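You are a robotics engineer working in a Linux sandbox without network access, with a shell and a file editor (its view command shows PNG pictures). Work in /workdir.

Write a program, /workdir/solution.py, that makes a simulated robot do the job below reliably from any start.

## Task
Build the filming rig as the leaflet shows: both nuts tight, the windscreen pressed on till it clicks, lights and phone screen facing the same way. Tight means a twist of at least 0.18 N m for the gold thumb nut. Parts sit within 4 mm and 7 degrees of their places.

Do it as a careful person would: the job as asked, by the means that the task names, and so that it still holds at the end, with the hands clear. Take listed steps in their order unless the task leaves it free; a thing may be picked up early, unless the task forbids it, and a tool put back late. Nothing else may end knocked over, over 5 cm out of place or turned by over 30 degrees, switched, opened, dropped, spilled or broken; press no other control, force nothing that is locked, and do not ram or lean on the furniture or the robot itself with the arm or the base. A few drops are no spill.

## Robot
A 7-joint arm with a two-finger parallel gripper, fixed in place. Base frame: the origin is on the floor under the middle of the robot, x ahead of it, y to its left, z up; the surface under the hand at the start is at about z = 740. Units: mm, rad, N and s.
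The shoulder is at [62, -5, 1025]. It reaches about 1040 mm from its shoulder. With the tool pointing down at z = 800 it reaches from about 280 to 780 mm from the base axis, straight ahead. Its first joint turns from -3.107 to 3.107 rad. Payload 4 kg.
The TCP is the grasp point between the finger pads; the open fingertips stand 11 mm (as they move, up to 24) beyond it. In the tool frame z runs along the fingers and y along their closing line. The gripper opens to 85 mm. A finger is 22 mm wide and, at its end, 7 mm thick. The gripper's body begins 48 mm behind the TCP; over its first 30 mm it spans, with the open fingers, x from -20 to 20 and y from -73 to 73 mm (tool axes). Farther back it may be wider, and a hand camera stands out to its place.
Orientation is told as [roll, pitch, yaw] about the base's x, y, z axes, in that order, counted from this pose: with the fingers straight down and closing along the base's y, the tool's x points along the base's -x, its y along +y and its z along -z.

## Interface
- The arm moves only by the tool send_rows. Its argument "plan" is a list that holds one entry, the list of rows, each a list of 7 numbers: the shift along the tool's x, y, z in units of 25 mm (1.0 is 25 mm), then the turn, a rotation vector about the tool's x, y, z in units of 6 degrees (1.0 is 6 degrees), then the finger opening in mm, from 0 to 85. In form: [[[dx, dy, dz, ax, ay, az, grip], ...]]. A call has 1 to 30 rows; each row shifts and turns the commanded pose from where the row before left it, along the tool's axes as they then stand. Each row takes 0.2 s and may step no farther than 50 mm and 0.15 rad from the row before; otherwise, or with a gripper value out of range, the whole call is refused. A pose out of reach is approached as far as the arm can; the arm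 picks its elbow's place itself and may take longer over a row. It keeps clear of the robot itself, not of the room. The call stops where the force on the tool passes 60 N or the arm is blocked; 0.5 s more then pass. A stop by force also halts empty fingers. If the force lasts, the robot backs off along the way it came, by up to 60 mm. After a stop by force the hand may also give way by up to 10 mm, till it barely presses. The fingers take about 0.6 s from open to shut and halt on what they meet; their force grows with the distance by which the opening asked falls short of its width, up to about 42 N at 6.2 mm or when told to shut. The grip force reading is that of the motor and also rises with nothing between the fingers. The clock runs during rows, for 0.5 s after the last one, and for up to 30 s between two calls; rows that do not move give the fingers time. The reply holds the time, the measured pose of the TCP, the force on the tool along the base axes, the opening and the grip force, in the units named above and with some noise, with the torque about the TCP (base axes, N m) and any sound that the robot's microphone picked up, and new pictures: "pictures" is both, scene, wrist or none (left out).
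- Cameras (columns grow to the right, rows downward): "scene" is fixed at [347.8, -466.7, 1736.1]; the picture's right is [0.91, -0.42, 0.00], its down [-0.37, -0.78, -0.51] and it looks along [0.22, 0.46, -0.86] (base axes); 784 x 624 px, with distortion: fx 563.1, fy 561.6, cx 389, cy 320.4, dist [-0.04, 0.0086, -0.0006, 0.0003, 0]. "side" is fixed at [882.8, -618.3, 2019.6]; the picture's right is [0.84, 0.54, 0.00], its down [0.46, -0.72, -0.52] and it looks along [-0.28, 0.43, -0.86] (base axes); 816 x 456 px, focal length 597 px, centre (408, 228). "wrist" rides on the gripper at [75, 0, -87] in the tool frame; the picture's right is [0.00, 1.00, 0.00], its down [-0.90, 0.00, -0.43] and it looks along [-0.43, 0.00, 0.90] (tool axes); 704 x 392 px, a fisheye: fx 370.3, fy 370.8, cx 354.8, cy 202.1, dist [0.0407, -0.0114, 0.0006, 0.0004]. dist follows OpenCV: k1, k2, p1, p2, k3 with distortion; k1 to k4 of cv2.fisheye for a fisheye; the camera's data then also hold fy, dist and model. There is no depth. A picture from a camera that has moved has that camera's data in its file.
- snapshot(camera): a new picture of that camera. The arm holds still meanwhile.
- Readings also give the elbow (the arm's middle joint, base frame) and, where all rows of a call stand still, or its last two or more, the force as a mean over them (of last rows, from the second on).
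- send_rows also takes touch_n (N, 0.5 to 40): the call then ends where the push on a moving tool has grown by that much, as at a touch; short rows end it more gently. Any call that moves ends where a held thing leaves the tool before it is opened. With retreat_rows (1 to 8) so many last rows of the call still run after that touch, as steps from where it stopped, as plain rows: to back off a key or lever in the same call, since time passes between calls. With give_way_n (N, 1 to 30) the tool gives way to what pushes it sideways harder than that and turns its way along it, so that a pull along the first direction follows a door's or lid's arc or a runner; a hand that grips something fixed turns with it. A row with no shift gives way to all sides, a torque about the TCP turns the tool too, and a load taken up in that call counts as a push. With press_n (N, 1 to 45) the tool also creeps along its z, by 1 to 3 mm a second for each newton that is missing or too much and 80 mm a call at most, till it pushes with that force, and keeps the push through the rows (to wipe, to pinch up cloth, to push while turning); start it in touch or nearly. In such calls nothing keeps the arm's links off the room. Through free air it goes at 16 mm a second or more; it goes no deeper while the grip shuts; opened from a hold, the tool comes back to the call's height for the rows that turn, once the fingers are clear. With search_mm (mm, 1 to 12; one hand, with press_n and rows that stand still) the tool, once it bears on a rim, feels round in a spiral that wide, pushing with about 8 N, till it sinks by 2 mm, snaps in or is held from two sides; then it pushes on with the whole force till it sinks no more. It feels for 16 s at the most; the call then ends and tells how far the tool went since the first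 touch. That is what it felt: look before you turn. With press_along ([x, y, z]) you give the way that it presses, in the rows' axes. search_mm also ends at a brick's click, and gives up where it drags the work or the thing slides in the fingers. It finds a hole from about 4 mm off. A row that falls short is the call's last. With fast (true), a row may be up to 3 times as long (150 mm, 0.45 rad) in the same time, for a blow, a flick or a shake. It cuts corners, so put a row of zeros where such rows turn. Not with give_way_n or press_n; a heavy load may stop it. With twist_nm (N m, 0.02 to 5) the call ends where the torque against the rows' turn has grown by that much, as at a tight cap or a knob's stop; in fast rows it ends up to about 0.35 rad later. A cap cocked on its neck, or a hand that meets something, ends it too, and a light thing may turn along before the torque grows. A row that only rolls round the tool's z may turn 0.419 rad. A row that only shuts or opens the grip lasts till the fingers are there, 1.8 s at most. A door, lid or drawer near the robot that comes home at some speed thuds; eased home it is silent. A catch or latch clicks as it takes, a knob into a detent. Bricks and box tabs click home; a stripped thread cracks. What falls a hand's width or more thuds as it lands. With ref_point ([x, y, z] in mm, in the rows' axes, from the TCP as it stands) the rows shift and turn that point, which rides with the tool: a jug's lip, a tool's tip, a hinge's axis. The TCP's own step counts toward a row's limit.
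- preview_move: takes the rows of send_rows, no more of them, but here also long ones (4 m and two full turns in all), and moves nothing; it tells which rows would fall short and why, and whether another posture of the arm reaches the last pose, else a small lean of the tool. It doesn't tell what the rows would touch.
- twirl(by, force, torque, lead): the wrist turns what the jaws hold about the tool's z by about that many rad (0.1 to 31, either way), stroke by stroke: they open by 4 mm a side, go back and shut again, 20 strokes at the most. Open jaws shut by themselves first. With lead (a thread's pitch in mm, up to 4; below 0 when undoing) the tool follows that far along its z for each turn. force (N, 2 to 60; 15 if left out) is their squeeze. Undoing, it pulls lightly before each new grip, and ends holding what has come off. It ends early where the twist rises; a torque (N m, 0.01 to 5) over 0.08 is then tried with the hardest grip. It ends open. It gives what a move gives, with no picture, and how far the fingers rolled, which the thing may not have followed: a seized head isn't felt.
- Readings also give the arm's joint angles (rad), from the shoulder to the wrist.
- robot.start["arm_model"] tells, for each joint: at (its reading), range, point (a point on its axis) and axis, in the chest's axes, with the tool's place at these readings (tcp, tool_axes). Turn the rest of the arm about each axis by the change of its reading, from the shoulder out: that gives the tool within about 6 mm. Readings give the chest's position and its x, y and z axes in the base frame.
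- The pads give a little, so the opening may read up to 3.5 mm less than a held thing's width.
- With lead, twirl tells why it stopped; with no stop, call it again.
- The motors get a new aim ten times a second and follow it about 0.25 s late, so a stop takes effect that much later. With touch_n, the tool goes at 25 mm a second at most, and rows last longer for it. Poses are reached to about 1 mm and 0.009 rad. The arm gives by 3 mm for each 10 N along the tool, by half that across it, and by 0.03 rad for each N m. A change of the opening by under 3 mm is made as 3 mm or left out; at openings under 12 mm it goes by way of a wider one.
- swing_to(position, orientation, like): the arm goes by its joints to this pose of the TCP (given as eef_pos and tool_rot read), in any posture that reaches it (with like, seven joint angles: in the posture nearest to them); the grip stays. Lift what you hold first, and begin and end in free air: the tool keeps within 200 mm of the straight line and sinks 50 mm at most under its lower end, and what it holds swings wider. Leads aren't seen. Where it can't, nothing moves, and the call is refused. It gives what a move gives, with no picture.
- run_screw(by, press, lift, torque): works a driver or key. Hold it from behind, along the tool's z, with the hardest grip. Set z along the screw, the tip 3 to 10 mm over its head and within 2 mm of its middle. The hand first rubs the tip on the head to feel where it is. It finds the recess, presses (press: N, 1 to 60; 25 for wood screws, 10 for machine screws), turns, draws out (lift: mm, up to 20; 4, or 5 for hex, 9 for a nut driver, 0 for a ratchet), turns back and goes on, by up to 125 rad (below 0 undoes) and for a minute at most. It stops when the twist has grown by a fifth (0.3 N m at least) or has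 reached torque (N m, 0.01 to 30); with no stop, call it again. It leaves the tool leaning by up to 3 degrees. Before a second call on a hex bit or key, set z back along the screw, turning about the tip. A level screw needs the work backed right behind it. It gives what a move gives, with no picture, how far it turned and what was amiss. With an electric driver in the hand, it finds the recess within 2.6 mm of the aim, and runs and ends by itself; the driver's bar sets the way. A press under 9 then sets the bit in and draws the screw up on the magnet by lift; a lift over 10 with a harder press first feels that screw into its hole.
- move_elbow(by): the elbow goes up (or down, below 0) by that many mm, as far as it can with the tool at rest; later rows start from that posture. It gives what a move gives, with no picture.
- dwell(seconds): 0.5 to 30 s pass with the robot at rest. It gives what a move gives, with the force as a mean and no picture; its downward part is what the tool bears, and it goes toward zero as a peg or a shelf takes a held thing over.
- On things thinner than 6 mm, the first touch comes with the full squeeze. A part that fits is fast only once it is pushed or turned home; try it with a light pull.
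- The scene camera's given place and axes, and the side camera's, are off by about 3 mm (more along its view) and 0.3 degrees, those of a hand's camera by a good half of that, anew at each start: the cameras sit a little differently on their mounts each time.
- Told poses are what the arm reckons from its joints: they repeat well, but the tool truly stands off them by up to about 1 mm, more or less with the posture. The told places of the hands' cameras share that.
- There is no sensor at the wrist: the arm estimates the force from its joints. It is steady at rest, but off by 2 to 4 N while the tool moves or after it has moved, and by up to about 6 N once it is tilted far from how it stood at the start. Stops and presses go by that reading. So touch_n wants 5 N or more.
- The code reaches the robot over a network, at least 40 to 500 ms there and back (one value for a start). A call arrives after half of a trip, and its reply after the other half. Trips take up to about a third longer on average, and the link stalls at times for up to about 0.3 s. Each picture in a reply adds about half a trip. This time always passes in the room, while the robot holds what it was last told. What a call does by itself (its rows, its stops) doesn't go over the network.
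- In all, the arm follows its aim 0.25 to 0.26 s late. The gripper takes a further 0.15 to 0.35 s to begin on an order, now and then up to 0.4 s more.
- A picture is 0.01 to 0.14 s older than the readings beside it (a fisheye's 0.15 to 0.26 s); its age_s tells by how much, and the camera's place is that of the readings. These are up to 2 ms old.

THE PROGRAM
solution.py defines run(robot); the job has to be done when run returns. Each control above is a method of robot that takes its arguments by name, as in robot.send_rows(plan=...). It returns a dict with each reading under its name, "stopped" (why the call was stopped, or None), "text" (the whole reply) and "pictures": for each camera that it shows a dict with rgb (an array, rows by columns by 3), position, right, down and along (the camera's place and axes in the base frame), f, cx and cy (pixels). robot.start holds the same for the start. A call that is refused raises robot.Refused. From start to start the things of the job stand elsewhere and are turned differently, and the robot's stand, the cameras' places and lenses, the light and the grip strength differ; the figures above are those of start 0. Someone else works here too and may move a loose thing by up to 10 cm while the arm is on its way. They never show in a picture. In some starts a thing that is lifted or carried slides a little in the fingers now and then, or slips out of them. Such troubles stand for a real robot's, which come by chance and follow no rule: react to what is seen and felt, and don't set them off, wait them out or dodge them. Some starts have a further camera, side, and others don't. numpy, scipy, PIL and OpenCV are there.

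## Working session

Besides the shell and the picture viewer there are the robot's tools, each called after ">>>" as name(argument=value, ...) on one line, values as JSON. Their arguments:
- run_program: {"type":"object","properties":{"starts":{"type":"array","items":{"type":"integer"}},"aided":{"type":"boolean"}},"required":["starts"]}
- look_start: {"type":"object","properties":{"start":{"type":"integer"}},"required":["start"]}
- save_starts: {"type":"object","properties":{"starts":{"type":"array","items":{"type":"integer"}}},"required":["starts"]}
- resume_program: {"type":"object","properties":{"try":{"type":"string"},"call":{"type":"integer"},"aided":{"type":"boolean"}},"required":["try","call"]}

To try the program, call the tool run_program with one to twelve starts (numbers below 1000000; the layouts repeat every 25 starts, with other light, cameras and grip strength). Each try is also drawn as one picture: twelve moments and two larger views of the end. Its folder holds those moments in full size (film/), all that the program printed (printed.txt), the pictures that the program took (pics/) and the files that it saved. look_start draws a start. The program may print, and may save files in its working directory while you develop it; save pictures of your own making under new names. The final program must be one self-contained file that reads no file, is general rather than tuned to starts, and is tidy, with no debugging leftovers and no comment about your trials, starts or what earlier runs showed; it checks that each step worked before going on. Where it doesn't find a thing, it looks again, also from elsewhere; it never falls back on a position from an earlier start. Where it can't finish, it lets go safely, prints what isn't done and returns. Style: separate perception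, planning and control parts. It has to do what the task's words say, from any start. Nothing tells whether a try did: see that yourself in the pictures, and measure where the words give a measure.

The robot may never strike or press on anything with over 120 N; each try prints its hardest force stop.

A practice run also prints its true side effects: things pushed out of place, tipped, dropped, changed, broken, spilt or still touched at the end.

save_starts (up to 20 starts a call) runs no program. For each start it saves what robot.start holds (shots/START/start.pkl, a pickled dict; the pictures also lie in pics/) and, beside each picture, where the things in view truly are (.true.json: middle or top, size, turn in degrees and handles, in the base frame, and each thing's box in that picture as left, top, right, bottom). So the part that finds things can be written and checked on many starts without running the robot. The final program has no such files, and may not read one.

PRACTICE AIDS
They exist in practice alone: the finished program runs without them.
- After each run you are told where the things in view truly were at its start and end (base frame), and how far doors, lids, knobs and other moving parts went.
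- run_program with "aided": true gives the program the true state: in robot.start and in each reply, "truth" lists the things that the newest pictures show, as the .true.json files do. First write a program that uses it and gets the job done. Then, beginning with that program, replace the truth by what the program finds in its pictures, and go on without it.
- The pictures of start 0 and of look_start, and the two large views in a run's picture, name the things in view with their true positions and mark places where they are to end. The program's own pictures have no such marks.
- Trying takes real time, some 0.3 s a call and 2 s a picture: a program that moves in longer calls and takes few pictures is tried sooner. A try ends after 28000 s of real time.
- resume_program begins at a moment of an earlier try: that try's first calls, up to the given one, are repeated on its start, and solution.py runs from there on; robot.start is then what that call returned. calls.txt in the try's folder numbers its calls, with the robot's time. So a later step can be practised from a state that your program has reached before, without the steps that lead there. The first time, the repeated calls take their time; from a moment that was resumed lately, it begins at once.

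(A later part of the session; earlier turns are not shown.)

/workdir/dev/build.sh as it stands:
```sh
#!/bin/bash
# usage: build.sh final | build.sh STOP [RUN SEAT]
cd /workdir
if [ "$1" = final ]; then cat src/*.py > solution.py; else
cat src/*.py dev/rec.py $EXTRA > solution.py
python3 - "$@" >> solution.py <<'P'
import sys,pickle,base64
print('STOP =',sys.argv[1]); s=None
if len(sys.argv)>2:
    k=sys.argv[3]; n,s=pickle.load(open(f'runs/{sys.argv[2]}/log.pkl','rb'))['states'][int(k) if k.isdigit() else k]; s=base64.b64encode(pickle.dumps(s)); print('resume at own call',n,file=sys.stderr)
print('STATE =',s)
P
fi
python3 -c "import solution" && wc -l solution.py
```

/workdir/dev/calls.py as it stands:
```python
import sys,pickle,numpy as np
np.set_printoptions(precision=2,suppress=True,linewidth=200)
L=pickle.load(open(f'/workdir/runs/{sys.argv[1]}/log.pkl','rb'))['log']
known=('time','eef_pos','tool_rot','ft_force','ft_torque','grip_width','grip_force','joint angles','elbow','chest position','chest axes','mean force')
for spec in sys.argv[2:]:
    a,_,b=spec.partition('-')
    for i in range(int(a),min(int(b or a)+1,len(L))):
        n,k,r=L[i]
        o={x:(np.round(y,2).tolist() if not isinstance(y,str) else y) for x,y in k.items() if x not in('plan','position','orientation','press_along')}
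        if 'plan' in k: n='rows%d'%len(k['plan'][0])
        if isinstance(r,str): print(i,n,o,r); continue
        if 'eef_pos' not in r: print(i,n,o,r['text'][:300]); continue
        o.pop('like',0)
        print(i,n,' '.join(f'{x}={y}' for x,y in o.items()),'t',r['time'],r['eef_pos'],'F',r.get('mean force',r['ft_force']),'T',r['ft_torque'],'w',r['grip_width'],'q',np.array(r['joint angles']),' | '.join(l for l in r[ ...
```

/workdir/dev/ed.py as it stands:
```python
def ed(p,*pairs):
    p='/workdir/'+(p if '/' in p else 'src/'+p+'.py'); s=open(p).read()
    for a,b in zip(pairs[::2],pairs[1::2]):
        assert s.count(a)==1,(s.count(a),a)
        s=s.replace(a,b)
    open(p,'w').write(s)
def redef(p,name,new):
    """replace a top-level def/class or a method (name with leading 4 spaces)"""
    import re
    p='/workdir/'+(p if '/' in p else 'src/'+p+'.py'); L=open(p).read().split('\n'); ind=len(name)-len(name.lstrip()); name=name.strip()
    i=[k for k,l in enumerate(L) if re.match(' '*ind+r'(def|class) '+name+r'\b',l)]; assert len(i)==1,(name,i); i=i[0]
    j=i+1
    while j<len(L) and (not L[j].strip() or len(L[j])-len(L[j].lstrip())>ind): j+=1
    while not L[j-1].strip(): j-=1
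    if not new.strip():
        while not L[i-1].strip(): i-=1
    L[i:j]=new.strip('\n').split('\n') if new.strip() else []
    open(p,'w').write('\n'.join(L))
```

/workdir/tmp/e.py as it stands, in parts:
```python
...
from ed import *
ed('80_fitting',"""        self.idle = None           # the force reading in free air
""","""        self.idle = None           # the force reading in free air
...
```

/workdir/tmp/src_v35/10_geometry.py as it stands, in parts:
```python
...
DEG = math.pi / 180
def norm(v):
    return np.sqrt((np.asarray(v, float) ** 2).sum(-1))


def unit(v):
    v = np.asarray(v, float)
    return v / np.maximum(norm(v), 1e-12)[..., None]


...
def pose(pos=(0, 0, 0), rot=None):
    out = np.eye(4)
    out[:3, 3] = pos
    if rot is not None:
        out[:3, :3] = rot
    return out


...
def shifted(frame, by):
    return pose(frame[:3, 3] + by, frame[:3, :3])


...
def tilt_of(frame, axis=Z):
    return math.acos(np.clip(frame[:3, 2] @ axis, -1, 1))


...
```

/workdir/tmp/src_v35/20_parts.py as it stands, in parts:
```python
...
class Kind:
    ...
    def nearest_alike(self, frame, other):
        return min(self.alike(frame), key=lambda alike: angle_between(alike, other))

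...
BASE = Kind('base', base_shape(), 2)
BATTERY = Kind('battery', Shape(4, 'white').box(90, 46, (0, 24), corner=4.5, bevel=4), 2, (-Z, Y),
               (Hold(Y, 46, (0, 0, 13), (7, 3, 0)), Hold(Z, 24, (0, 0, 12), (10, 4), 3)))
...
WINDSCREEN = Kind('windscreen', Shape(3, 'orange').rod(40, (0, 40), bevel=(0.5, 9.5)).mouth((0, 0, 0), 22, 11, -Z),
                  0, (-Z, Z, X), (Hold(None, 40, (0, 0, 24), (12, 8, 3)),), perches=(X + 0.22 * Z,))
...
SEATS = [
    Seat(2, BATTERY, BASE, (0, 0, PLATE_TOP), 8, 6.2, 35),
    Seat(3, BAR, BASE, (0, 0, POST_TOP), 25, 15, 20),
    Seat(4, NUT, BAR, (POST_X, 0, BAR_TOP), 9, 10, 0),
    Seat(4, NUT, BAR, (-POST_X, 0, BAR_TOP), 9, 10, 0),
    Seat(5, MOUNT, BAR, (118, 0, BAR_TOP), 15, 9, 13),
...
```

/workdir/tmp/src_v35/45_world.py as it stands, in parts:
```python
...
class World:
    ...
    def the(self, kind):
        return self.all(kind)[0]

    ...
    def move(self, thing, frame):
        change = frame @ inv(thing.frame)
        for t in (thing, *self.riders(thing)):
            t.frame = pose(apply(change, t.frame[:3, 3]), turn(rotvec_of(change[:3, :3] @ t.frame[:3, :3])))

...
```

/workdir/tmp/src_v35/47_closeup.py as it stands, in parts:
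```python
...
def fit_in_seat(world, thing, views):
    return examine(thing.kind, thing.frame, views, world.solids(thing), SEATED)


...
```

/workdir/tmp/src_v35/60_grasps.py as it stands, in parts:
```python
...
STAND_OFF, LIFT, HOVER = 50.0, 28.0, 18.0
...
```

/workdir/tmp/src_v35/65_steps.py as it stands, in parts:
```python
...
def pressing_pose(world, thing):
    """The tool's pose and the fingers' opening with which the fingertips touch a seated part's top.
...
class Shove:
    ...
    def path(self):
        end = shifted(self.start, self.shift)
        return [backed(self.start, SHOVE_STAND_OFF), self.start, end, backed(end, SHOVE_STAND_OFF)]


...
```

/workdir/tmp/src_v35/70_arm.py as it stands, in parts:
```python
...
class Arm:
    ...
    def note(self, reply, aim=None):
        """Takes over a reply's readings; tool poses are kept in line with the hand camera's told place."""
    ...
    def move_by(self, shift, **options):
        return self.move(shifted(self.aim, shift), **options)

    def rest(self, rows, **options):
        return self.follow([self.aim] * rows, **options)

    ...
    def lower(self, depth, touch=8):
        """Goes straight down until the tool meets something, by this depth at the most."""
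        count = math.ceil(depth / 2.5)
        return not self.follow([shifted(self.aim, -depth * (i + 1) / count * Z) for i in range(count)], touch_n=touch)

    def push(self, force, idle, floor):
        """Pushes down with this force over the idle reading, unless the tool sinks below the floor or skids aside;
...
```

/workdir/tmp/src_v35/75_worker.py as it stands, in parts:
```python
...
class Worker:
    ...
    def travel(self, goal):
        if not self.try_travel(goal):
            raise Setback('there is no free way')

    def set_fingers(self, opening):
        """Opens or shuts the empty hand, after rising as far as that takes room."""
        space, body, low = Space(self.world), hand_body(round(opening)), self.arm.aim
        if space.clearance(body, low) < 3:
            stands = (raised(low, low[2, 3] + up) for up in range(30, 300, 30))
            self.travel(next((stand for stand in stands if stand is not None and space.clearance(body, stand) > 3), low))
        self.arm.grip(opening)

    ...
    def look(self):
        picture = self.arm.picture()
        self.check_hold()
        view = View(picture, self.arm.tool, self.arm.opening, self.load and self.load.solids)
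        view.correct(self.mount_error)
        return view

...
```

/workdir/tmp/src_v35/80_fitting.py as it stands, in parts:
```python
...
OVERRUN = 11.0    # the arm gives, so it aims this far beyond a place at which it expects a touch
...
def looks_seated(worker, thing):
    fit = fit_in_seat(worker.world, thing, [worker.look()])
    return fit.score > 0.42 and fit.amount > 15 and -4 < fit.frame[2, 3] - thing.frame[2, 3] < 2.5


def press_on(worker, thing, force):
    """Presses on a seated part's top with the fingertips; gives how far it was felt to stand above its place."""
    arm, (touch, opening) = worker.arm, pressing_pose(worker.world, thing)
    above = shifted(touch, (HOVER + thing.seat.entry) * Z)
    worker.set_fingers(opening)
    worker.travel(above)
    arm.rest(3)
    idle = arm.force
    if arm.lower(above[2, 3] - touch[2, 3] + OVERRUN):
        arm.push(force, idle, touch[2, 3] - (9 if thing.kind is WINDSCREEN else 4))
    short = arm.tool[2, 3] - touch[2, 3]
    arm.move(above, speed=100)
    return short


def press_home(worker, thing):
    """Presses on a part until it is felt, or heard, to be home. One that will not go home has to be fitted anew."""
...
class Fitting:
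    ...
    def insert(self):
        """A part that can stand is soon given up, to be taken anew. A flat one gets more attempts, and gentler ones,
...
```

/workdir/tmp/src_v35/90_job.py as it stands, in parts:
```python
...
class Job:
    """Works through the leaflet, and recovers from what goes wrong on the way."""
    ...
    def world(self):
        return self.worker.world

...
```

```bash
cd /workdir && grep -h "Setback" runs/03[3-9]*/notes.txt runs/04[015]*/notes.txt runs/041*/printed.txt 2>/dev/null | sed 's/^\[[0-9]*\] //' | sort | uniq -c | sort -rn | head -30; for r in runs/03[3-9]* runs/04[0345]*; do [ -f $r/notes.txt ] && awk -v r=$r '/=== seat 0/{f=1} /=== seat 1/{f=0} f&&/take battery|enter|home |seated battery|PRESSED/{sub(/^\[[0-9]+\] +/,""); gsub(/\(\(0, 0\),\) \[True, False\]/,""); gsub(/battery|cost [0-9.]+ w 46/,""); printf "%s | ",$0} END{print r}' $r/notes.txt; done | cut -c1-260 | tail -70; grep -n "BATTERY\|BASE = \|def base_shape" -A3 src/20_parts.py | head -60
```

```text
     12 Setback: no way was found to take the light filter.
      3 Setback: the fill light slipped out of the fingers.
      3 Setback: the battery slipped out of the fingers.
      3 Setback: the battery does not go home.
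      2 Setback: the light filter slipped out of the fingers.
      2 Setback: the arm was stopped on its way.
      1 Setback: there is no free way.
      1 Setback: the thumb nut slipped out of the fingers.
      1 Setback: the ring light slipped out of the fingers.
      1 Setback: the pop shield slipped out of the fingers.
      1 Setback: the microphone slipped out of the fingers.
      1 Setback: the light filter sits badly in the fingers.
      1 Setback: the fingers missed the thumb nut.
      1 Setback: the fingers missed the fill light.
      1 Setback: the fill light sits badly in the fingers.
take   tilt 0 up-tilt 0 | enter True  short 6.18 [0.45 0.07] | home True 1.38 | seated  0.83(0.95/0.96/62) [1.12 0.11 0.9 ] [-0.09 -0.29 -0.09]  | runs/033_start233
take   tilt 7 up-tilt 8 | enter True  short 5.8 [0.82 0.41] | home False 4.7 | seated  0.85(0.93/0.98/70) [0.95 0.42 5.08] [ 0.02 -0.52 -0.13]  | PRESSED  35.0 short 0.67 [] | runs/033_start234
take   tilt 0 up-tilt 0 | enter True  short 4.54 [0.5 0.5] | home True 0.74 | seated  0.82(0.94/0.96/61) [0.74 0.35 1.37] [ 0.42 -0.24 -0.01]  | runs/033_start235
take   tilt 7 up-tilt 8 | enter True  short 6.02 [0.6  0.28] | home True 1.02 | seated  0.83(0.94/0.96/64) [0.8  0.64 0.82] [-0.01 -0.05 -0.04]  | runs/033_start236
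take   tilt 22 up-tilt 23 | take   tilt 23 up-tilt 23 | enter True  short 5.45 [0.57 0.18] | home True 1.65 | seated  0.88(0.96/1.00/70) [ 0.62 -0.08  1.81] [ 0.09 -0.02  0.09]  | runs/033_start237
take   tilt 0 up-tilt 0 | enter True  short 4.08 [0.37 0.21] | home True -0.02 | seated  0.83(0.95/0.96/61) [0.4  0.63 0.99] [ 0.16 -0.02 -0.06]  | runs/033_start238
take   tilt 0 up-tilt 0 | enter True  short 4.99 [0.89 0.24] | home False 2.69 | seated  0.82(0.93/0.96/60) [0.84 0.33 2.8 ] [ 0.32 -0.46  0.14]  | PRESSED  35.0 short 0.24 [] | runs/033_start239
take   tilt 15 up-tilt 15 | enter True  short 5.25 [0.73 0.44] | home False 3.65 | seated  0.73(0.93/0.85/70) [0.79 0.68 4.8 ] [ 0.22  0.09 -0.18]  | PRESSED  35.0 short 0.89 [] | runs/033_start240
take   tilt 0 up-tilt 0 | enter True  short 4.95 [ 0.07 -0.47] | home True 0.95 | seated  0.87(0.97/0.99/59) [ 0.05 -0.64  1.42] [ 0.07 -0.05 -0.07]  | runs/033_start241
take   tilt 7 up-tilt 8 | enter True  short 4.53 [0.67 0.24] | home False 1.13 | seated  0.85(0.94/0.98/70) [0.46 0.24 1.66] [ 0.06 -0.17  0.05]  T[0.8 0.5 0.1] t0 | PRESSED  35.0 short 0.33 [] | runs/038_start242
take   tilt 0 up-tilt 0 | enter True  short 2.8 [0.54 0.64] | home False 0.1 | seated  0.82(0.94/0.95/61) [0.7  0.77 1.14] [ 0.42 -0.09 -0.11]  T[ 2.2  0.3 -0.3] t0 | PRESSED  35.0 short 0.26 [] | runs/038_start243
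take   tilt 7 up-tilt 8 | enter True  short 5.08 [0.82 0.3 ] | home False 1.38 | seated  0.85(0.94/0.98/70) [0.35 0.29 1.87] [0.21 0.11 0.07]  T[-0.7 -1.   0.3] t0 | PRESSED  35.0 short 0.8 [] | runs/038_start244
take   tilt 0 up-tilt 0 | take   tilt 8 up-tilt 8 | enter True  short 6.13 [ 0.44 -0.02] | home False 0.83 | seated  0.82(0.92/0.97/64) [0.73 0.04 0.41] [-0.37 -0.02 -0.03]  T[-0.6  0.7 -0.4] t180 | PRESSED  35.0 short 0.13 [] | runs/038_start245
take   tilt 0 up-tilt 0 | enter False  short 8.27 [-0.03  0.39] | enter False  short 9.55 [0.59 0.02] | enter False ((1.5, 0),) [True, False] short 6.47 [ 1.06 -0.22] | enter True ((-1.5, 0),) [True, False] short 5.96 [-0.9  -0.09] | home False 5.66 | seated  
take   tilt 0 up-tilt 0 | enter True  short 5.73 [0.72 0.57] | home False 4.63 | seated  0.81(0.92/0.96/61) [0.61 0.61 4.08] [ 0.15 -0.15  0.05]  T[ 0.9 -0.3  3.1] t0 | PRESSED  35.0 short 0.56 [] | runs/038_start247
take   tilt 7 up-tilt 8 | enter True  short 3.95 [0.65 0.01] | home False 3.15 | seated  0.84(0.93/0.98/70) [ 0.61 -0.25  5.33] [-2.79  0.61  0.06]  T[1.  0.6 3.4] t4 | PRESSED  35.0 short 0.32 [] | runs/039_start242
take   tilt 0 up-tilt 0 | enter True  short 5.75 [0.76 0.28] | home False 0.85 | seated  0.83(0.95/0.96/60) [0.54 0.6  1.22] [ 0.42 -0.01  0.03]  T[ 2.   0.1 -1.9] t0 | PRESSED  35.0 short 0.21 [] | runs/039_start243
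take   tilt 7 up-tilt 8 | enter True  short 5.45 [0.6  0.54] | home False 0.85 | seated  0.82(0.92/0.96/70) [0.51 0.15 1.4 ] [ 0.48  0.28 -0.15]  T[-1.  -0.9  0. ] t0 | PRESSED  35.0 short 0.88 [] | runs/039_start244
take   tilt 0 up-tilt 0 | take   tilt 8 up-tilt 8 | enter True  short 6.02 [0.83 0.01] | home False 0.62 | seated  0.83(0.95/0.96/65) [0.96 0.19 0.86] [ 0.12 -0.28  0.21]  T[-0.3  0.7 -0.2] t0 | PRESSED  35.0 short 0.22 [] | runs/039_start245
take   tilt 0 up-tilt 0 | enter True  short 5.38 [0.86 0.28] | home False 4.28 | seated  0.82(0.94/0.95/72) [0.49 0.39 4.28] [ 0.2  -0.07 -0.02]  T[1.7 0.  6. ] t1 | PRESSED  35.0 short 0.12 [] | runs/039_start246
take   tilt 0 up-tilt 0 | enter True  short 4.35 [0.87 0.59] | home False 1.45 | seated  0.83(0.93/0.97/62) [0.46 1.21 1.52] [ 0.58 -0.35 -0.  ]  T[0.  0.5 0.6] t1 | PRESSED  35.0 short 0.46 [] | runs/039_start247
take   tilt 0 up-tilt 0 | enter True  short 4.21 [0.41 0.67] | home False 0.81 | seated  0.82(0.94/0.95/60) [0.42 0.89 1.11] [ 0.17 -0.1  -0.01]  T[ 2.   0.3 -1.7] t0 | PRESSED  35.0 short 0.18 [] | runs/040_start243
take   tilt 8 up-tilt 8 | enter True  short 6.02 [0.33 0.07] | home False 3.32 | seated  0.80(0.95/0.92/71) [ 0.7  -0.17  3.94] [-0.04 -0.58 -0.  ]  T[1.4 0.8 3.4] t0 | PRESSED  35.0 short -0.55 [] | runs/040_start248
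take   tilt 7 up-tilt 8 | enter True  short 4.77 [ 0.61 -0.25] | home False 4.07 | seated  0.74(0.92/0.87/73) [0.53 0.6  5.4 ] [ 4.09 -0.65 -0.17]  T[0.4 0.5 4.3] t5 | PRESSED  35.0 short 4.46 [] | PRESSED  47.25 short 0.16 [] | runs/040_start249
take   tilt 8 up-tilt 8 | enter True  short 5.23 [0.66 0.31] | home False 0.23 | seated  0.82(0.95/0.94/67) [0.79 0.32 1.06] [ 0.27 -0.42  0.15]  T[-0.7  0.6  0. ] t0 | PRESSED  35.0 short 0.09 [] | runs/040_start250
take   tilt 0 up-tilt 0 | enter True  short 5.65 [0.46 0.19] | home False 0.95 | seated  0.84(0.96/0.97/62) [0.46 0.66 1.38] [0.55 0.   0.07]  T[-0.6  0.3 -0.1] t0 | PRESSED  35.0 short 0.65 [] | runs/040_start251
take   tilt 0 up-tilt 0 | enter True  short 5.94 [ 0.07 -0.31] | home False 1.14 | seated  0.83(0.94/0.97/61) [ 0.57 -0.36  1.01] [ 0.06 -0.63 -0.18]  T[1.  0.2 1.6] t0 | PRESSED  35.0 short -1.13 [] | runs/040_start252
take   tilt 0 up-tilt 0 | enter True  short 5.88 [0.64 0.05] | home False 1.18 | seated  0.83(0.94/0.98/60) [0.55 0.04 1.41] [ 0.1  -0.29  0.09]  T[0.4 0.4 0.2] t0 | PRESSED  35.0 short 0.33 [] | runs/043_start260
take   tilt 7 up-tilt 8 | enter True  short 6.01 [0.52 0.2 ] | home False 0.71 | seated  0.81(0.95/0.93/66) [0.9  0.51 1.23] [ 0.11 -0.06 -0.01]  T[ 0.5 -0.3 -2.1] t0 | PRESSED  35.0 short 0.43 [] | runs/043_start261
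take   tilt 22 up-tilt 23 | enter True  short 2.19 [ 0.88 -0.27] | home False 1.49 | seated  0.86(0.93/1.00/70) [ 0.53 -0.36  2.39] [-0.9   0.37  0.01]  T[1.2 0.2 1.5] t0 | PRESSED  35.0 short -0.09 [] | runs/043_start262
take   tilt 0 up-tilt 0 | enter True  short 5.38 [0.73 0.66] | home False 4.18 | seated  0.87(0.95/0.99/72) [0.64 0.58 4.91] [ 0.52 -0.19 -0.06]  T[1.  1.5 3.6] t0 | PRESSED  35.0 short 0.36 [] | runs/043_start263
take   tilt 0 up-tilt 0 | enter True  short 5.89 [ 0.79 -0.07] | home False 0.89 | seated  0.83(0.95/0.96/60) [0.92 0.13 1.44] [ 0.24 -0.5   0.05]  T[ 1.6 -0.8  1.8] t0 | PRESSED  35.0 short 0.13 [] | runs/043_start264
take   tilt 22 up-tilt 23 | enter True  short 5.58 [0.85 0.28] | home False 4.18 | seated  0.82(0.95/0.94/67) [0.93 0.32 4.34] [ 0.03  0.33 -0.05]  T[1.9 0.3 5.6] t1 | PRESSED  35.0 short 0.35 [] | runs/043_start281
take   tilt 0 up-tilt 0 | enter True  short 3.31 [ 0.72 -0.02] | home False 1.01 | seated  0.82(0.94/0.96/62) [ 1.03 -0.13  1.48] [ 0.16 -0.44 -0.09]  T[1.1 0.7 0.4] t0 | PRESSED  35.0 short 0.37 [] | runs/043_start283
take   tilt 22 up-tilt 23 | enter True  short 6.13 [0.87 0.39] | home False 1.33 | seated  0.86(0.94/0.99/70) [0.56 0.07 2.74] [ 0.8   0.19 -0.16]  T[ 0.8 -0.3  1.6] t0 | PRESSED  35.0 short -0.15 [] | runs/044_start262
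take   tilt 0 up-tilt 0 | enter True  short 5.07 [0.6  0.28] | home False 4.37 | seated  0.84(0.93/0.97/72) [0.51 0.68 4.69] [ 0.61 -0.11  0.18]  T[1.  0.6 3.8] t0 | PRESSED  35.0 short 0.42 [] | runs/044_start263
take   tilt 0 up-tilt 0 | enter True  short 5.57 [ 0.66 -0.07] | home False 3.97 | seated  0.82(0.94/0.96/65) [0.57 0.42 3.86] [ 0.14 -0.59 -0.27]  T[ 1.3 -0.5  3.2] t0 | PRESSED  35.0 short 0.12 [] | runs/044_start264
take   tilt 15 up-tilt 15 | enter True  short 1.18 [0.78 0.02] | home False 0.48 | seated  0.86(0.95/0.99/70) [0.54 0.14 2.15] [ 0.13 -0.16  0.01]  T[0.8 0.8 1.5] t0 | PRESSED  35.0 short -0.28 [] | runs/044_start265
take   tilt 22 up-tilt 23 | enter True  short 4.09 [-0.08 -0.09] | home False 3.79 | seated  0.84(0.97/0.94/70) [0.89 1.33 4.64] [ 2.98 -4.12  0.01]  T[1.1 0.4 5.4] t5 | PRESSED  35.0 short 5.18 [] | PRESSED  47.25 short 0.48 [] | runs/044_start281
take   tilt 0 up-tilt 0 | enter True  short 4.62 [0.53 0.07] | home False 0.52 | seated  0.83(0.95/0.96/61) [ 0.71 -0.14  1.2 ] [0.04 0.   0.25]  T[ 0.6  0.7 -0. ] t0 | PRESSED  35.0 short -0.09 [] | runs/044_start283
take   tilt 0 up-tilt 0 | enter True  short 4.2 [-0.09  0.11] | home False 3.7 | seated  0.83(0.91/0.99/70) [0.82 0.41 5.65] [ 1.67 -3.25  0.28]  | PRESSED  35.0 short 5.66 [] | PRESSED  47.25 short 5.66 [] | take   tilt 0 up-tilt 0 | enter False  short 6.38 [
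take   tilt 8 up-tilt 8 | enter True  short 4.81 [0.65 0.29] | home False 3.01 | seated  0.85(0.94/1.00/61) [0.55 0.51 3.72] [ 0.43 -0.37 -0.06]  | PRESSED  35.0 short 0.21 [] | runs/045_start267
take   tilt 0 up-tilt 0 | enter True  short 5.5 [0.78 0.66] | home False 4.6 | seated  0.81(0.93/0.96/60) [0.15 1.08 4.1 ] [ 0.25 -0.02  0.13]  | PRESSED  35.0 short 0.35 [] | runs/045_start268
take   tilt 7 up-tilt 8 | enter True  short 4.33 [0.65 0.07] | home False 0.93 | seated  0.82(0.93/0.96/70) [0.71 0.11 1.94] [-0.14 -0.15  0.23]  | PRESSED  35.0 short 0.17 [] | runs/045_start269
take   tilt 0 up-tilt 0 | enter True  short 4.41 [0.6  0.12] | home False 0.41 | seated  0.83(0.96/0.96/59) [0.59 0.09 1.23] [-0.15 -0.17  0.18]  | PRESSED  35.0 short 0.61 [] | runs/045_start270
take   tilt 0 up-tilt 0 | enter True  short 6.02 [ 0.73 -0.23] | home False 1.02 | seated  0.82(0.95/0.95/60) [ 0.68 -0.02  0.97] [-0.04 -0.14 -0.1 ]  | PRESSED  35.0 short 0.17 [] | runs/045_start271
take   tilt 0 up-tilt 0 | enter True  short 4.99 [0.75 0.2 ] | home False 0.69 | seated  0.83(0.94/0.97/61) [0.5  0.17 1.14] [-0.16 -0.25 -0.03]  | PRESSED  35.0 short 0.12 [] | runs/045_start272
take   tilt 8 up-tilt 8 | enter True  short 4.47 [0.43 0.36] | home False 0.57 | seated  0.80(0.95/0.91/66) [ 0.48 -0.08  1.56] [ 0.14 -0.2  -0.17]  | PRESSED  35.0 short 0.44 [] | runs/045_start273
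take   tilt 8 up-tilt 8 | enter True  short 4.6 [ 0.25 -0.1 ] | home False 4.0 | seated  0.71(0.89/0.87/74) [-0.17  1.17  5.57] [ 4.05 -1.04 -0.02]  | PRESSED  35.0 short 4.78 [] | PRESSED  47.25 short 4.68 [] | take   tilt 0 up-tilt 0 | enter True  short 3.79
take   tilt 8 up-tilt 8 | enter True  short 5.58 [0.72 0.12] | home False 3.78 | seated  0.79(0.93/0.92/76) [1.28 0.47 4.62] [ 0.06 -1.02 -0.07]  | PRESSED  35.0 short 0.37 [] | runs/045_start275
129:def base_shape():
130-    shape = Shape(5, 'grey').box(200, 110, (2, PLATE_TOP), corner=20, bevel=1).box(160, 70, (0, 2), weight=0)
131-    for side in (1, -1):
132-        shape.rod(20, (PLATE_TOP, POST_TOP), x=side * POST_X, bevel=0.5, colour='copper', weight=2)
--
210:BASE = Kind('base', base_shape(), 2)
211:BATTERY = Kind('battery', Shape(4, 'white').box(90, 46, (0, 24), corner=4.5, bevel=4), 2, (-Z, Y),
212-               (Hold(Y, 46, (0, 0, 13), (7, 3, 0)), Hold(Z, 24, (0, 0, 12), (10, 4), 3)))
213-BAR = Kind('bar', bar_shape(), 2, (-Z,), (Hold(Y, 30, (0, 0, 8), (6, 4, 2, 0)),))
214-NUT = Kind('thumb nut', Shape(2.5, 'gold').rod(28, (0, 15), bevel=1.5), 0, (-Z, Z, X),
--
270:    Seat(2, BATTERY, BASE, (0, 0, PLATE_TOP), 8, 6.2, 35),
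271-    Seat(3, BAR, BASE, (0, 0, POST_TOP), 25, 15, 20),
272-    Seat(4, NUT, BAR, (POST_X, 0, BAR_TOP), 9, 10, 0),
273-    Seat(4, NUT, BAR, (-POST_X, 0, BAR_TOP), 9, 10, 0),
```

```bash
cd /workdir && export OMP_NUM_THREADS=1 OPENBLAS_NUM_THREADS=1 && python3 - <<'P'
import sys; sys.path.insert(0,'dev')
from ed import *
ed('80_fitting','''def press_on(worker, thing, force):
    """Presses on a seated part's top with the fingertips; gives how far it was felt to stand above its place."""
    arm, (touch, opening) = worker.arm, pressing_pose(worker.world, thing)
''','''def high_side(worker, thing):
    """The way from the middle of a part that may be cocked in its seat to the side that stands too high."""
    lean = fit_in_seat(worker.world, thing, [worker.look()]).frame[:3, 2] * (1, 1, 0)
    return -13 * lean / max(norm(lean), 0.04)


def press_on(worker, thing, force):
    """Presses on a seated part's top with the fingertips; gives how far it was felt to stand above its place."""
    arm, (touch, opening) = worker.arm, pressing_pose(worker.world, thing)
    if thing.kind is BATTERY:
        touch = shifted(touch, high_side(worker, thing))
''')
P
cat > dev/batt.py <<'P'
def _b(j):
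    w=j.worker; t=w.world.the(BATTERY); s=SEATS[0]
    t.frame=BATTERY.nearest_alike(w.world.the(BASE).frame@pose(s.place),t.frame); t.seat=s
    w.travel(pressing_pose(w.world,t)[0]@pose(-70*Z))
    try: press_home(w,t)
    except Setback as e: note(e)
    w.arm.move_by(50*Z); looks_seated(w,t)
    raise KeyboardInterrupt
Job.build=_b
Job.recover=lambda j,after_setback:None
P
EXTRA=dev/batt.py dev/build.sh 99 045_start266 c131; grep -n "^13[012]\b" runs/045_start266/calls.txt | cut -c1-120; head -3 runs/045_start266/calls.txt | cut -c1-150; grep -n "REFUSED" runs/045_start266/notes.txt | head -3;  grep -n "REFUSED" runs/045_start274/notes.txt | head -3
```

```text
3253 solution.py
130:130 286.7 s swing_to
131:131 287.7 s send_rows
132:132 289.9 s send_rows
1 1.0 s send_rows
2 5.6 s swing_to
3 10.2 s swing_to
54:[154] REFUSED swing_to it found no way there; nothing moved
56:[158] REFUSED swing_to it found no way there; nothing moved
253:[554] REFUSED swing_to it found no way there; nothing moved
2:[9] REFUSED swing_to it found no way there; nothing moved
3:[13] REFUSED swing_to it found no way there; nothing moved
40:[113] REFUSED swing_to it found no way there; nothing movedresume at own call 131
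```

>>> resume_program(try="045_start266", call=131, aided=true)

```text
start 266: the program ran to its end; ended at 330 s after 28 calls; force stops 0; side effects: none; picture: runs/046_start266/film.png
truly, at the start (base frame, mm): filming rig base middle [414.0, -464.0, 786.0], turned -137.0 degrees; white battery pack middle [393.0, -248.0, 752.0], turned 100.0 degrees; pink rig bar middle [486.0, -533.0, 748.0], turned -136.0 degrees; stand ring light middle [130.0, -777.0, 827.0], turned 134.0 degrees; blue phone cradle middle [369.0, -801.0, 773.0], turned -54.0 degrees; grey fill light middle [206.0, -409.0, 751.0], turned 19.0 degrees; red microphone mount middle [37.0, -650.0, 760.0], turned -114.0 degrees; black pop shield middle [324.0, -588.0, 806.0], turned 134.0 degrees; purple phone middle [680.0, -164.0, 814.0], turned -34.0 degrees; yellow light filter middle [641.0, -222.0, 780.0], turned -34.0 degrees; silver pencil microphone middle [616.0, -260.0, 797.0], turned -34.0 degrees; gold thumb nut middle [146.0, -497.0, 747.0], turned 125.0 degrees; gold thumb nut middle [194.0, -537.0, 747.0], turned 15.0 degrees; orange windscreen middle [659.0, 6.0, 760.0], turned -13.0 degrees; slotted block middle [646.0, -214.0, 752.0], turned 56.0 degrees
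truly, at the end (base frame, mm): filming rig base middle [402.0, -453.0, 786.0], turned -147.0 degrees; white battery pack middle [402.0, -453.0, 770.0], turned 34.0 degrees; pink rig bar middle [486.0, -533.0, 748.0], turned -136.0 degrees; stand ring light middle [130.0, -777.0, 827.0], turned 134.0 degrees; blue phone cradle middle [369.0, -801.0, 773.0], turned -54.0 degrees; grey fill light middle [522.0, -87.0, 781.0], turned 157.0 degrees; red microphone mount middle [37.0, -650.0, 760.0], turned -114.0 degrees; black pop shield middle [324.0, -588.0, 806.0], turned 134.0 degrees; purple phone middle [680.0, -164.0, 814.0], turned -34.0 degrees; yellow light filter middle [641.0, -222.0, 780.0], turned -34.0 degrees; silver pencil microphone middle [616.0, -260.0, 797.0], turned -34.0 degrees; gold thumb nut middle [146.0, -497.0, 747.0], turned 125.0 degrees; gold thumb nut middle [194.0, -537.0, 747.0], turned 15.0 degrees; orange windscreen middle [659.0, 6.0, 760.0], turned -13.0 degrees; filming rig leaflet middle [643.0, -625.0, 873.0], turned -124.0 degrees; peg block middle [227.0, -683.0, 751.0], turned -136.0 degrees
[27]   seated battery 0.83(0.91/1.00/60) [-0.21 -0.39 -1.87] [ 1.08 -1.45  0.62]  T[-1.8 -1.7 -2.4] t5
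```

```bash
cd /workdir && cat runs/046_start266/notes.txt; python3 dev/calls.py 046_start266 1-28 | cut -c1-150; sed -n 126,140p src/20_parts.py; ls runs/046_start266/pics | head -20
```

```text
-
[3]   seated battery 0.79(0.86/1.00/70) [0.93 0.24 5.01] [ 0.85 -1.66  0.25]  T[-0.8 -1.7  4.5] t5
[12]     push 35 felt 33.4 over floor 10.8
[13]   PRESSED battery 35.0 short 6.81 []
[14]   seated battery 0.77(0.87/1.00/48) [-0.22  0.05  3.81] [ 1.23 -1.81  0.44]  T[-1.8 -1.7  4.5] t5
[24]     push 47 felt 47.2 over floor 10.9
[25]   PRESSED battery 47.25 short 6.9 []
[25] the battery does not go home
[27]   seated battery 0.83(0.91/1.00/60) [-0.21 -0.39 -1.87] [ 1.08 -1.45  0.62]  T[-1.8 -1.7 -2.4] t5
1 swing_to  t 294.1 [403.5, -452.2, 990.5] F [-1.5, -3.0, 0.3] T [0.18, -0.26, 0.08] w 85.2 q [-0.91  0.66  0.03  1.1  -0.02  1.38 -1.61] 
2 rows4  t 295.4 [403.6, -452.2, 871.2] F [-1.4, -0.5, 0.2] T [0.07, -0.23, 0.08] w 85.2 q [-0.92  0.76  0.02  1.3  -0.01  1.08 -1.62] joints allow a 
3 rows2 pictures=wrist t 296.4 [403.6, -452.5, 871.8] F [-1.63, -0.37, 0.66] T [0.05, -0.3, 0.05] w 85.2 q [-0.92  0.76  0.02  1.3  -0.01  1.08 -1.62]
4 rows2  t 298.3 [403.5, -452.5, 871.8] F [-1.64, -0.38, 0.61] T [0.03, -0.27, 0.07] w 0.0 q [-0.92  0.76  0.02  1.3  -0.01  1.08 -1.62] joints allow 
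5 rows2  t 299.3 [413.7, -447.2, 828.3] F [-1.1, -1.3, 1.1] T [0.06, -0.11, 0.11] w 0.0 q [-0.9   0.82  0.    1.34 -0.    0.98 -1.65] joints allow a t
6 rows3  t 300.5 [413.4, -446.8, 827.9] F [-1.22, -1.09, 0.62] T [0.05, -0.14, 0.14] w 0.0 q [-0.9   0.82  0.    1.34 -0.    0.98 -1.65] joints allow 
7 rows15 touch_n=8 t 303.2 [414.0, -447.4, 808.2] F [-0.1, -1.1, 1.8] T [0.03, 0.07, 0.02] w 0.0 q [-0.9   0.85  0.01  1.35 -0.01  0.94 -1.64] joints 
8 rows4  t 304.6 [413.9, -447.4, 808.1] F [-2.68, 1.24, 14.45] T [0.13, 0.01, 0.02] w 0.0 q [-0.9   0.85  0.01  1.36 -0.01  0.93 -1.64] joints allow a
9 rows4  t 306.0 [413.8, -447.4, 808.0] F [-5.9, 4.99, 27.44] T [0.31, -0.04, 0.03] w 0.0 q [-0.91  0.85  0.    1.36 -0.01  0.93 -1.63] joints allow a
10 rows3  t 307.2 [413.8, -447.5, 807.9] F [-7.42, 6.73, 33.48] T [0.41, -0.07, 0.05] w 0.0 q [-0.91  0.85  0.    1.36 -0.02  0.93 -1.63] joints allow
11 rows3  t 308.4 [413.8, -447.5, 807.9] F [-7.52, 6.84, 34.0] T [0.4, -0.04, 0.07] w 0.0 q [-0.91  0.85  0.    1.36 -0.02  0.93 -1.63] joints allow a
12 rows4  t 309.8 [413.9, -447.3, 808.2] F [0.3, -2.3, 4.2] T [-0.01, 0.04, 0.02] w 0.0 q [-0.9   0.85  0.01  1.36 -0.01  0.93 -1.64] joints allow a t
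13 rows2  t 310.8 [412.0, -446.4, 827.3] F [-0.9, -1.3, -0.9] T [-0.01, 0.03, -0.12] w 0.0 q [-0.9   0.82  0.02  1.34 -0.02  0.98 -1.64] joints allow 
14 rows2 pictures=wrist t 311.8 [412.2, -446.5, 827.0] F [-0.74, -1.18, -0.92] T [-0.01, 0.05, -0.11] w 0.0 q [-0.9   0.82  0.02  1.34 -0.02  0.98 -1.
15 rows2  t 312.9 [412.2, -446.5, 827.1] F [-0.71, -1.22, -0.92] T [0.0, 0.06, -0.12] w 0.0 q [-0.9   0.82  0.02  1.34 -0.02  0.98 -1.64] joints allow
16 rows1  t 313.7 [413.0, -444.5, 826.7] F [-0.7, -1.7, -0.7] T [0.13, 0.0, -0.15] w 0.0 q [-0.89  0.82  0.02  1.35 -0.02  0.98 -1.64] joints allow a 
17 rows3  t 314.9 [413.0, -444.5, 826.8] F [-0.85, -1.56, -0.71] T [0.1, -0.02, -0.15] w 0.0 q [-0.89  0.82  0.02  1.35 -0.02  0.98 -1.64] joints allo
18 rows15 touch_n=8 t 317.6 [413.5, -444.4, 808.4] F [-1.7, -0.7, 0.3] T [-0.01, -0.19, 0.1] w 0.0 q [-0.89  0.84  0.02  1.36 -0.02  0.94 -1.64] joint
19 rows4  t 318.9 [413.7, -444.7, 808.2] F [-4.81, 2.53, 13.07] T [0.2, -0.23, 0.14] w 0.0 q [-0.89  0.84  0.02  1.36 -0.03  0.93 -1.64] joints allow 
20 rows4  t 320.3 [413.7, -444.8, 808.1] F [-7.61, 4.93, 25.53] T [0.32, -0.26, 0.14] w 0.0 q [-0.9   0.85  0.02  1.36 -0.03  0.94 -1.63] joints allow
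21 rows4  t 321.7 [413.6, -444.9, 808.0] F [-11.32, 8.73, 38.46] T [0.51, -0.3, 0.15] w 0.0 q [-0.9   0.85  0.02  1.36 -0.04  0.93 -1.62] joints allow
22 rows3  t 322.9 [413.5, -444.9, 807.9] F [-12.61, 10.17, 43.31] T [0.56, -0.33, 0.15] w 0.0 q [-0.9   0.85  0.02  1.36 -0.04  0.93 -1.62] joints all
23 rows3  t 324.1 [413.5, -444.9, 807.9] F [-13.49, 11.03, 46.51] T [0.61, -0.34, 0.16] w 0.0 q [-0.9   0.85  0.02  1.36 -0.04  0.93 -1.62] joints all
24 rows6  t 325.9 [413.7, -444.4, 808.3] F [-1.1, -2.0, 1.5] T [0.05, -0.17, 0.08] w 0.0 q [-0.88  0.85  0.03  1.36 -0.04  0.94 -1.63] joints allow a 
25 rows2  t 326.9 [414.0, -444.4, 827.8] F [-0.7, -2.6, -0.4] T [0.3, -0.17, -0.09] w 0.0 q [-0.88  0.82  0.04  1.34 -0.04  0.99 -1.62] joints allow a
26 rows2  t 328.6 [413.9, -444.3, 877.0] F [-0.2, -1.2, 0.7] T [0.15, 0.03, 0.04] w 0.0 q [-0.88  0.76  0.04  1.29 -0.04  1.1  -1.62] joints allow a t
27 rows2 pictures=wrist t 329.6 [413.9, -444.3, 876.9] F [-0.19, -1.28, 0.79] T [0.17, 0.06, 0.04] w 0.0 q [-0.88  0.76  0.04  1.29 -0.04  1.1  -1.62]
    return shape.rod(12, (3.7, neck_top))


def base_shape():
    shape = Shape(5, 'grey').box(200, 110, (2, PLATE_TOP), corner=20, bevel=1).box(160, 70, (0, 2), weight=0)
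    for side in (1, -1):
        shape.rod(20, (PLATE_TOP, POST_TOP), x=side * POST_X, bevel=0.5, colour='copper', weight=2)
        shape.rod(8, (POST_TOP, STUD_TOP - 3), x=side * POST_X).rod(6, (STUD_TOP - 3, STUD_TOP), x=side * POST_X)
        shape.box((side * 45.6, side * 48.6), 53.4, (PLATE_TOP, BAY_TOP))
        for flank in (1, -1):
            shape.box((side * 16, side * 48.6), (flank * 23.7, flank * 26.7), (PLATE_TOP, BAY_TOP))
    return shape


def bar_shape():
159_wrist.json
159_wrist.png
160_scene.json
160_scene.png
163_wrist.json
163_wrist.png
175_wrist.json
175_wrist.png
189_wrist.json
189_wrist.png
```

```bash
cd /workdir && export OMP_NUM_THREADS=1 OPENBLAS_NUM_THREADS=1 && python3 - <<'P'
import sys; sys.path.insert(0,'dev')
from ed import *
redef('80_fitting','high_side','''
def low_side(worker, thing):
    """The way toward the low end of a part that is cocked in its seat; None if it lies level."""
    frame = fit_in_seat(worker.world, thing, [worker.look()]).frame
    return unit(frame[:3, 2] * (1, 1, 0)) if tilt_of(frame) > 1.5 * DEG else None
''')
redef('80_fitting','press_on','''
def press_on(worker, thing, force):
    """Presses on a seated part's top with the fingertips; gives how far it was felt to stand above its place.
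    A battery with one end on the rim of its bay is first drawn off that rim."""
    arm, (touch, opening) = worker.arm, pressing_pose(worker.world, thing)
    above = shifted(touch, (HOVER + thing.seat.entry) * Z)
    downhill = low_side(worker, thing) if thing.kind is BATTERY else None
    worker.set_fingers(opening)
    worker.travel(above)
    arm.rest(3)
    idle = arm.force
    if arm.lower(above[2, 3] - touch[2, 3] + OVERRUN):
        if downhill is not None:
            arm.move(shifted(arm.aim, -2 * Z), shifted(arm.aim, 4 * downhill - 4 * Z), speed=10)
        arm.push(force, idle, touch[2, 3] - (9 if thing.kind is WINDSCREEN else 4))
    short = arm.tool[2, 3] - touch[2, 3]
    arm.move(above, speed=100)
    return short
''')
P
EXTRA=dev/batt.py dev/build.sh 99 045_start266 c131
```

```text
3255 solution.pyresume at own call 131
```

>>> resume_program(try="045_start266", call=131, aided=true)

```text
start 266: the program ran to its end; ended at 315 s after 17 calls; force stops 0; side effects: none; picture: runs/047_start266/film.png
truly, at the start (base frame, mm): filming rig base middle [414.0, -464.0, 786.0], turned -137.0 degrees; white battery pack middle [393.0, -248.0, 752.0], turned 100.0 degrees; pink rig bar middle [486.0, -533.0, 748.0], turned -136.0 degrees; stand ring light middle [130.0, -777.0, 827.0], turned 134.0 degrees; blue phone cradle middle [369.0, -801.0, 773.0], turned -54.0 degrees; grey fill light middle [206.0, -409.0, 751.0], turned 19.0 degrees; red microphone mount middle [37.0, -650.0, 760.0], turned -114.0 degrees; black pop shield middle [324.0, -588.0, 806.0], turned 134.0 degrees; purple phone middle [680.0, -164.0, 814.0], turned -34.0 degrees; yellow light filter middle [641.0, -222.0, 780.0], turned -34.0 degrees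; silver pencil microphone middle [616.0, -260.0, 797.0], turned -34.0 degrees; gold thumb nut middle [146.0, -497.0, 747.0], turned 125.0 degrees; gold thumb nut middle [194.0, -537.0, 747.0], turned 15.0 degrees; orange windscreen middle [659.0, 6.0, 760.0], turned -13.0 degrees; slotted block middle [646.0, -214.0, 752.0], turned 56.0 degrees
truly, at the end (base frame, mm): filming rig base middle [402.0, -453.0, 786.0], turned -147.0 degrees; white battery pack middle [402.0, -454.0, 766.0], turned 33.0 degrees; pink rig bar middle [486.0, -533.0, 748.0], turned -136.0 degrees; stand ring light middle [130.0, -777.0, 827.0], turned 134.0 degrees; blue phone cradle middle [369.0, -801.0, 773.0], turned -54.0 degrees; grey fill light middle [522.0, -87.0, 781.0], turned 157.0 degrees; red microphone mount middle [37.0, -650.0, 760.0], turned -114.0 degrees; black pop shield middle [324.0, -588.0, 806.0], turned 134.0 degrees; purple phone middle [680.0, -164.0, 814.0], turned -34.0 degrees; yellow light filter middle [641.0, -222.0, 780.0], turned -34.0 degrees; silver pencil microphone middle [616.0, -260.0, 797.0], turned -34.0 degrees; gold thumb nut middle [146.0, -497.0, 747.0], turned 125.0 degrees; gold thumb nut middle [194.0, -537.0, 747.0], turned 15.0 degrees; orange windscreen middle [659.0, 6.0, 760.0], turned -13.0 degrees; filming rig leaflet middle [643.0, -625.0, 873.0], turned -124.0 degrees; peg block middle [227.0, -683.0, 751.0], turned -136.0 degrees
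[16]   seated battery 0.81(0.92/1.00/46) [-0.27 -0.63  0.35] [ 0.07  0.51 -0.26]  T[-1.8 -2.7  0.5] t0
```

```bash
cd /workdir && cat runs/047_start266/notes.txt; python3 dev/calls.py 047_start266 5-28 | cut -c1-110;  EXTRA=dev/batt.py dev/build.sh 99 045_start274 c130; grep -n "^1[23][0-9] " runs/045_start274/calls.txt | cut -c1-60;
```

```text
-
[3]   seated battery 0.86(0.93/1.00/70) [ 0.61 -0.06  5.19] [ 1.08 -2.1   0.22]  T[-0.8 -1.7  4.5] t5
[13]     push 35 felt 34.5 over floor 4.8
[14]   PRESSED battery 35.0 short 0.76 []
[16]   seated battery 0.81(0.92/1.00/46) [-0.27 -0.63  0.35] [ 0.07  0.51 -0.26]  T[-1.8 -2.7  0.5] t0
5 rows2  t 299.3 [403.5, -452.0, 827.1] F [-1.1, -1.0, 1.1] T [0.03, -0.11, 0.11] w 0.0 q [-0.92  0.82  0.    
6 rows3  t 300.5 [403.5, -452.1, 827.6] F [-0.96, -1.28, 0.87] T [0.04, -0.11, 0.11] w 0.0 q [-0.92  0.82  0. 
7 rows15 touch_n=8 t 303.4 [403.9, -452.6, 807.3] F [0.5, -1.2, 2.3] T [0.01, 0.13, 0.04] w 0.0 q [-0.92  0.84
8 rows6  t 305.2 [402.6, -452.9, 806.2] F [2.6, 0.1, 6.9] T [0.13, -0.03, -0.01] w 0.0 q [-0.93  0.84  0.01  1
9 rows4  t 306.6 [403.3, -453.0, 802.4] F [2.1, 3.45, 12.97] T [0.0, 0.07, 0.02] w 0.0 q [-0.93  0.85  0.01  1
10 rows4  t 308.0 [403.5, -452.9, 802.1] F [-0.78, 7.43, 25.45] T [0.06, 0.21, 0.04] w 0.0 q [-0.92  0.85  0.0
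11 rows4  t 309.4 [403.5, -452.9, 802.1] F [-2.61, 9.83, 33.18] T [0.11, 0.24, 0.02] w 0.0 q [-0.92  0.85  0.0
12 rows3  t 310.6 [403.5, -452.9, 802.1] F [-3.13, 10.52, 35.37] T [0.12, 0.26, 0.02] w 0.0 q [-0.92  0.85  0.
13 rows4  t 312.0 [400.5, -454.2, 802.2] F [1.8, 0.7, 4.0] T [-0.12, 0.05, 0.08] w 0.0 q [-0.92  0.85  0.02  1
14 rows2  t 312.9 [402.4, -451.5, 827.7] F [-0.8, -2.5, -0.6] T [0.18, -0.06, -0.08] w 0.0 q [-0.91  0.82  0.0
15 rows2  t 313.9 [403.1, -452.2, 877.3] F [-0.7, -0.3, 0.5] T [-0.04, -0.08, 0.09] w 0.0 q [-0.91  0.76  0.03
16 rows2 pictures=wrist t 314.9 [402.9, -452.3, 877.0] F [-0.86, -0.17, 0.96] T [-0.06, -0.08, 0.09] w 0.0 q [
3255 solution.py
120:120 274.6 s swing_to
121:121 275.8 s send_rows
122:122 281.7 s swing_to
123:123 283.3 s send_rows
124:124 284.6 s send_rows
125:125 287.1 s swing_to
126:126 288.2 s send_rows
127:127 291.0 s send_rows
128:128 295.2 s swing_to
129:129 296.8 s send_rows
130:130 298.0 s send_rows
131:131 299.7 s send_rows
132:132 300.9 s send_rows
133:133 304.1 s send_rows
134:134 306.2 s send_rows
135:135 307.5 s send_rows
136:136 309.4 s send_rows
137:137 311.0 s send_rows
138:138 312.2 s send_rows
139:139 315.6 s send_rowsresume at own call 130
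```

>>> resume_program(try="045_start274", call=126, aided=true)

```text
start 274: the program ran to its end; ended at 311 s after 15 calls; force stops 0; side effects: none; picture: runs/048_start274/film.png
truly, at the start (base frame, mm): filming rig base middle [554.0, 40.0, 786.0], turned -90.0 degrees; white battery pack middle [399.0, 107.0, 752.0], turned -23.0 degrees; pink rig bar middle [688.0, 49.0, 748.0], turned -83.0 degrees; stand ring light middle [597.0, -415.0, 827.0], turned 180.0 degrees; blue phone cradle middle [437.0, -20.0, 773.0], turned -98.0 degrees; grey fill light middle [479.0, -397.0, 751.0], turned -70.0 degrees; red microphone mount middle [506.0, -276.0, 760.0], turned 108.0 degrees; black pop shield middle [597.0, -145.0, 806.0], turned 180.0 degrees; purple phone middle [594.0, 367.0, 814.0], turned -13.0 degrees; yellow light filter middle [577.0, 299.0, 780.0], turned -13.0 degrees; silver pencil microphone middle [567.0, 254.0, 797.0], turned -13.0 degrees; gold thumb nut middle [683.0, -223.0, 747.0], turned 90.0 degrees; gold thumb nut middle [531.0, -115.0, 747.0], turned 7.0 degrees; orange windscreen middle [720.0, 318.0, 760.0], turned -114.0 degrees; peg block middle [597.0, -280.0, 751.0], turned -90.0 degrees
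truly, at the end (base frame, mm): filming rig base middle [568.0, 43.0, 786.0], turned -99.0 degrees; white battery pack middle [568.0, 44.0, 766.0], turned -99.0 degrees; pink rig bar middle [688.0, 49.0, 748.0], turned -83.0 degrees; stand ring light middle [597.0, -415.0, 827.0], turned 180.0 degrees; blue phone cradle middle [437.0, -20.0, 773.0], turned -98.0 degrees; grey fill light middle [479.0, -397.0, 751.0], turned -70.0 degrees; red microphone mount middle [506.0, -276.0, 760.0], turned 108.0 degrees; black pop shield middle [597.0, -145.0, 806.0], turned 180.0 degrees; purple phone middle [594.0, 367.0, 814.0], turned -13.0 degrees; yellow light filter middle [577.0, 299.0, 780.0], turned -13.0 degrees; silver pencil microphone middle [567.0, 254.0, 797.0], turned -13.0 degrees; gold thumb nut middle [683.0, -223.0, 747.0], turned 90.0 degrees; gold thumb nut middle [432.0, 285.0, 747.0], turned 30.0 degrees; orange windscreen middle [720.0, 318.0, 760.0], turned -114.0 degrees; slotted block middle [580.0, 307.0, 752.0], turned 77.0 degrees; filming rig leaflet middle [888.0, 36.0, 873.0], turned -90.0 degrees
[14]   seated battery 0.86(0.95/1.00/61) [0.75 0.73 0.73] [ 0.1  -0.23 -0.17]  T[ 0.   0.2 -2. ] t0
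```

```bash
cd /workdir && cat runs/048_start274/notes.txt; awk -F'[][]' '$2>=300 && $2<=360' runs/045_start266/notes.txt | cut -c1-150 | head -40
```

```text
-
[2]   seated battery 0.85(0.94/1.00/61) [0.83 0.54 0.65] [ 0.22 -0.29 -0.19]  T[ 0.   0.2 -2. ] t0
[11]     push 35 felt 34.6 over floor 4.2
[12]   PRESSED battery 35.0 short 0.19 []
[14]   seated battery 0.86(0.95/1.00/61) [0.75 0.73 0.73] [ 0.1  -0.23 -0.17]  T[ 0.   0.2 -2. ] t0
[300]     twirl 3.0 None
[300]   screwed True 3.75 None
[303]   seated thumb nut 0.46(0.85/0.65/33) [ 0.21 -0.41 -1.51] [0.19 0.11 0.  ] 
[303] === seat 3 thumb nut t 780.4 cpu 102.95
[303] take thumb nut cost 0.0 w 28 tilt 0 up-tilt 0
[307]   refit thumb nut 0.71(0.84/0.96/47) [-0.92  0.48 -0.11] [ 0.  0. -0.] 
[309]   refit thumb nut 0.69(0.77/0.95/95) [ 0.09 -0.24 -0.08] [-0.  0. -0.] 
[313] Setback: the fingers missed the thumb nut.
[313] REVIEW
[331]   refit rig 0.61(0.78/0.78/1661) [ 1.04  0.11 -1.02] [-0.55 -0.2   0.01] 
[331]   refit thumb nut 0.00(0.00/0.00/89) [-0.08  0.02 -0.  ] [-0.  0. -0.] 
[331]   NEAR thumb nut 0.75(0.80/0.99/89) [76.46 19.18  0.29] tilt 0 
[331]   CHANGES [['thumb nut'], []]
[336]   refit rig 0.62(0.74/0.84/1029) [-0.81 -0.1   1.02] [ 0.15  0.04 -0.01] 
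[336] === seat 3 thumb nut t 842.5 cpu 107.99
[336] take thumb nut cost 0.0 w 28 tilt 0 up-tilt 0
[340]   refit thumb nut 0.65(0.80/0.92/47) [-0.81  0.03 -0.21] [ 0.  0. -0.] 
[342]   refit thumb nut 0.70(0.79/0.95/95) [-0.09  0.04 -0.17] [-0.    0.01 -0.  ] 
[344]   width 28.1
[345]   learn [ 0.06 -0.1  -0.  ] [ 0.12 -0.01  0.  ] 
[349]   load  [-0.03 -0.01  0.  ] [ 0.   -0.03 -0.  ] 
[349]   host bar 0.76(0.79/1.00/187) [-0.13  0.32  0.26] [ 0.03 -0.12  0.1 ] 
[351]   load  [-0.03 -0.05  0.  ] [ 0.01 -0.01  0.  ] 
[351]   host bar 0.77(0.82/0.96/305) [-0.04 -0.15  0.19] [ 0.09 -0.05 -0.04] 
[353]   enter True ((0, 0),) [True, False] short 7.19 [-0.12 -0.31]
[354]     twirl 16.58 None
[355]     twirl 15.71 None
[356]     twirl 5.6 the twist at the wrist rose to the torque asked for
[357]     twirl 3.0 None
[357]   screwed True 4.29 None
[360]   seated thumb nut 0.40(0.73/0.65/31) [ 0.42 -0.51 -2.55] [-0.64  0.39 -0.  ] 
[360] === seat 4 microphone mount t 1082.9 cpu 110.3
[360] take microphone mount cost 0.07 w 32 tilt 17 up-tilt 15
```

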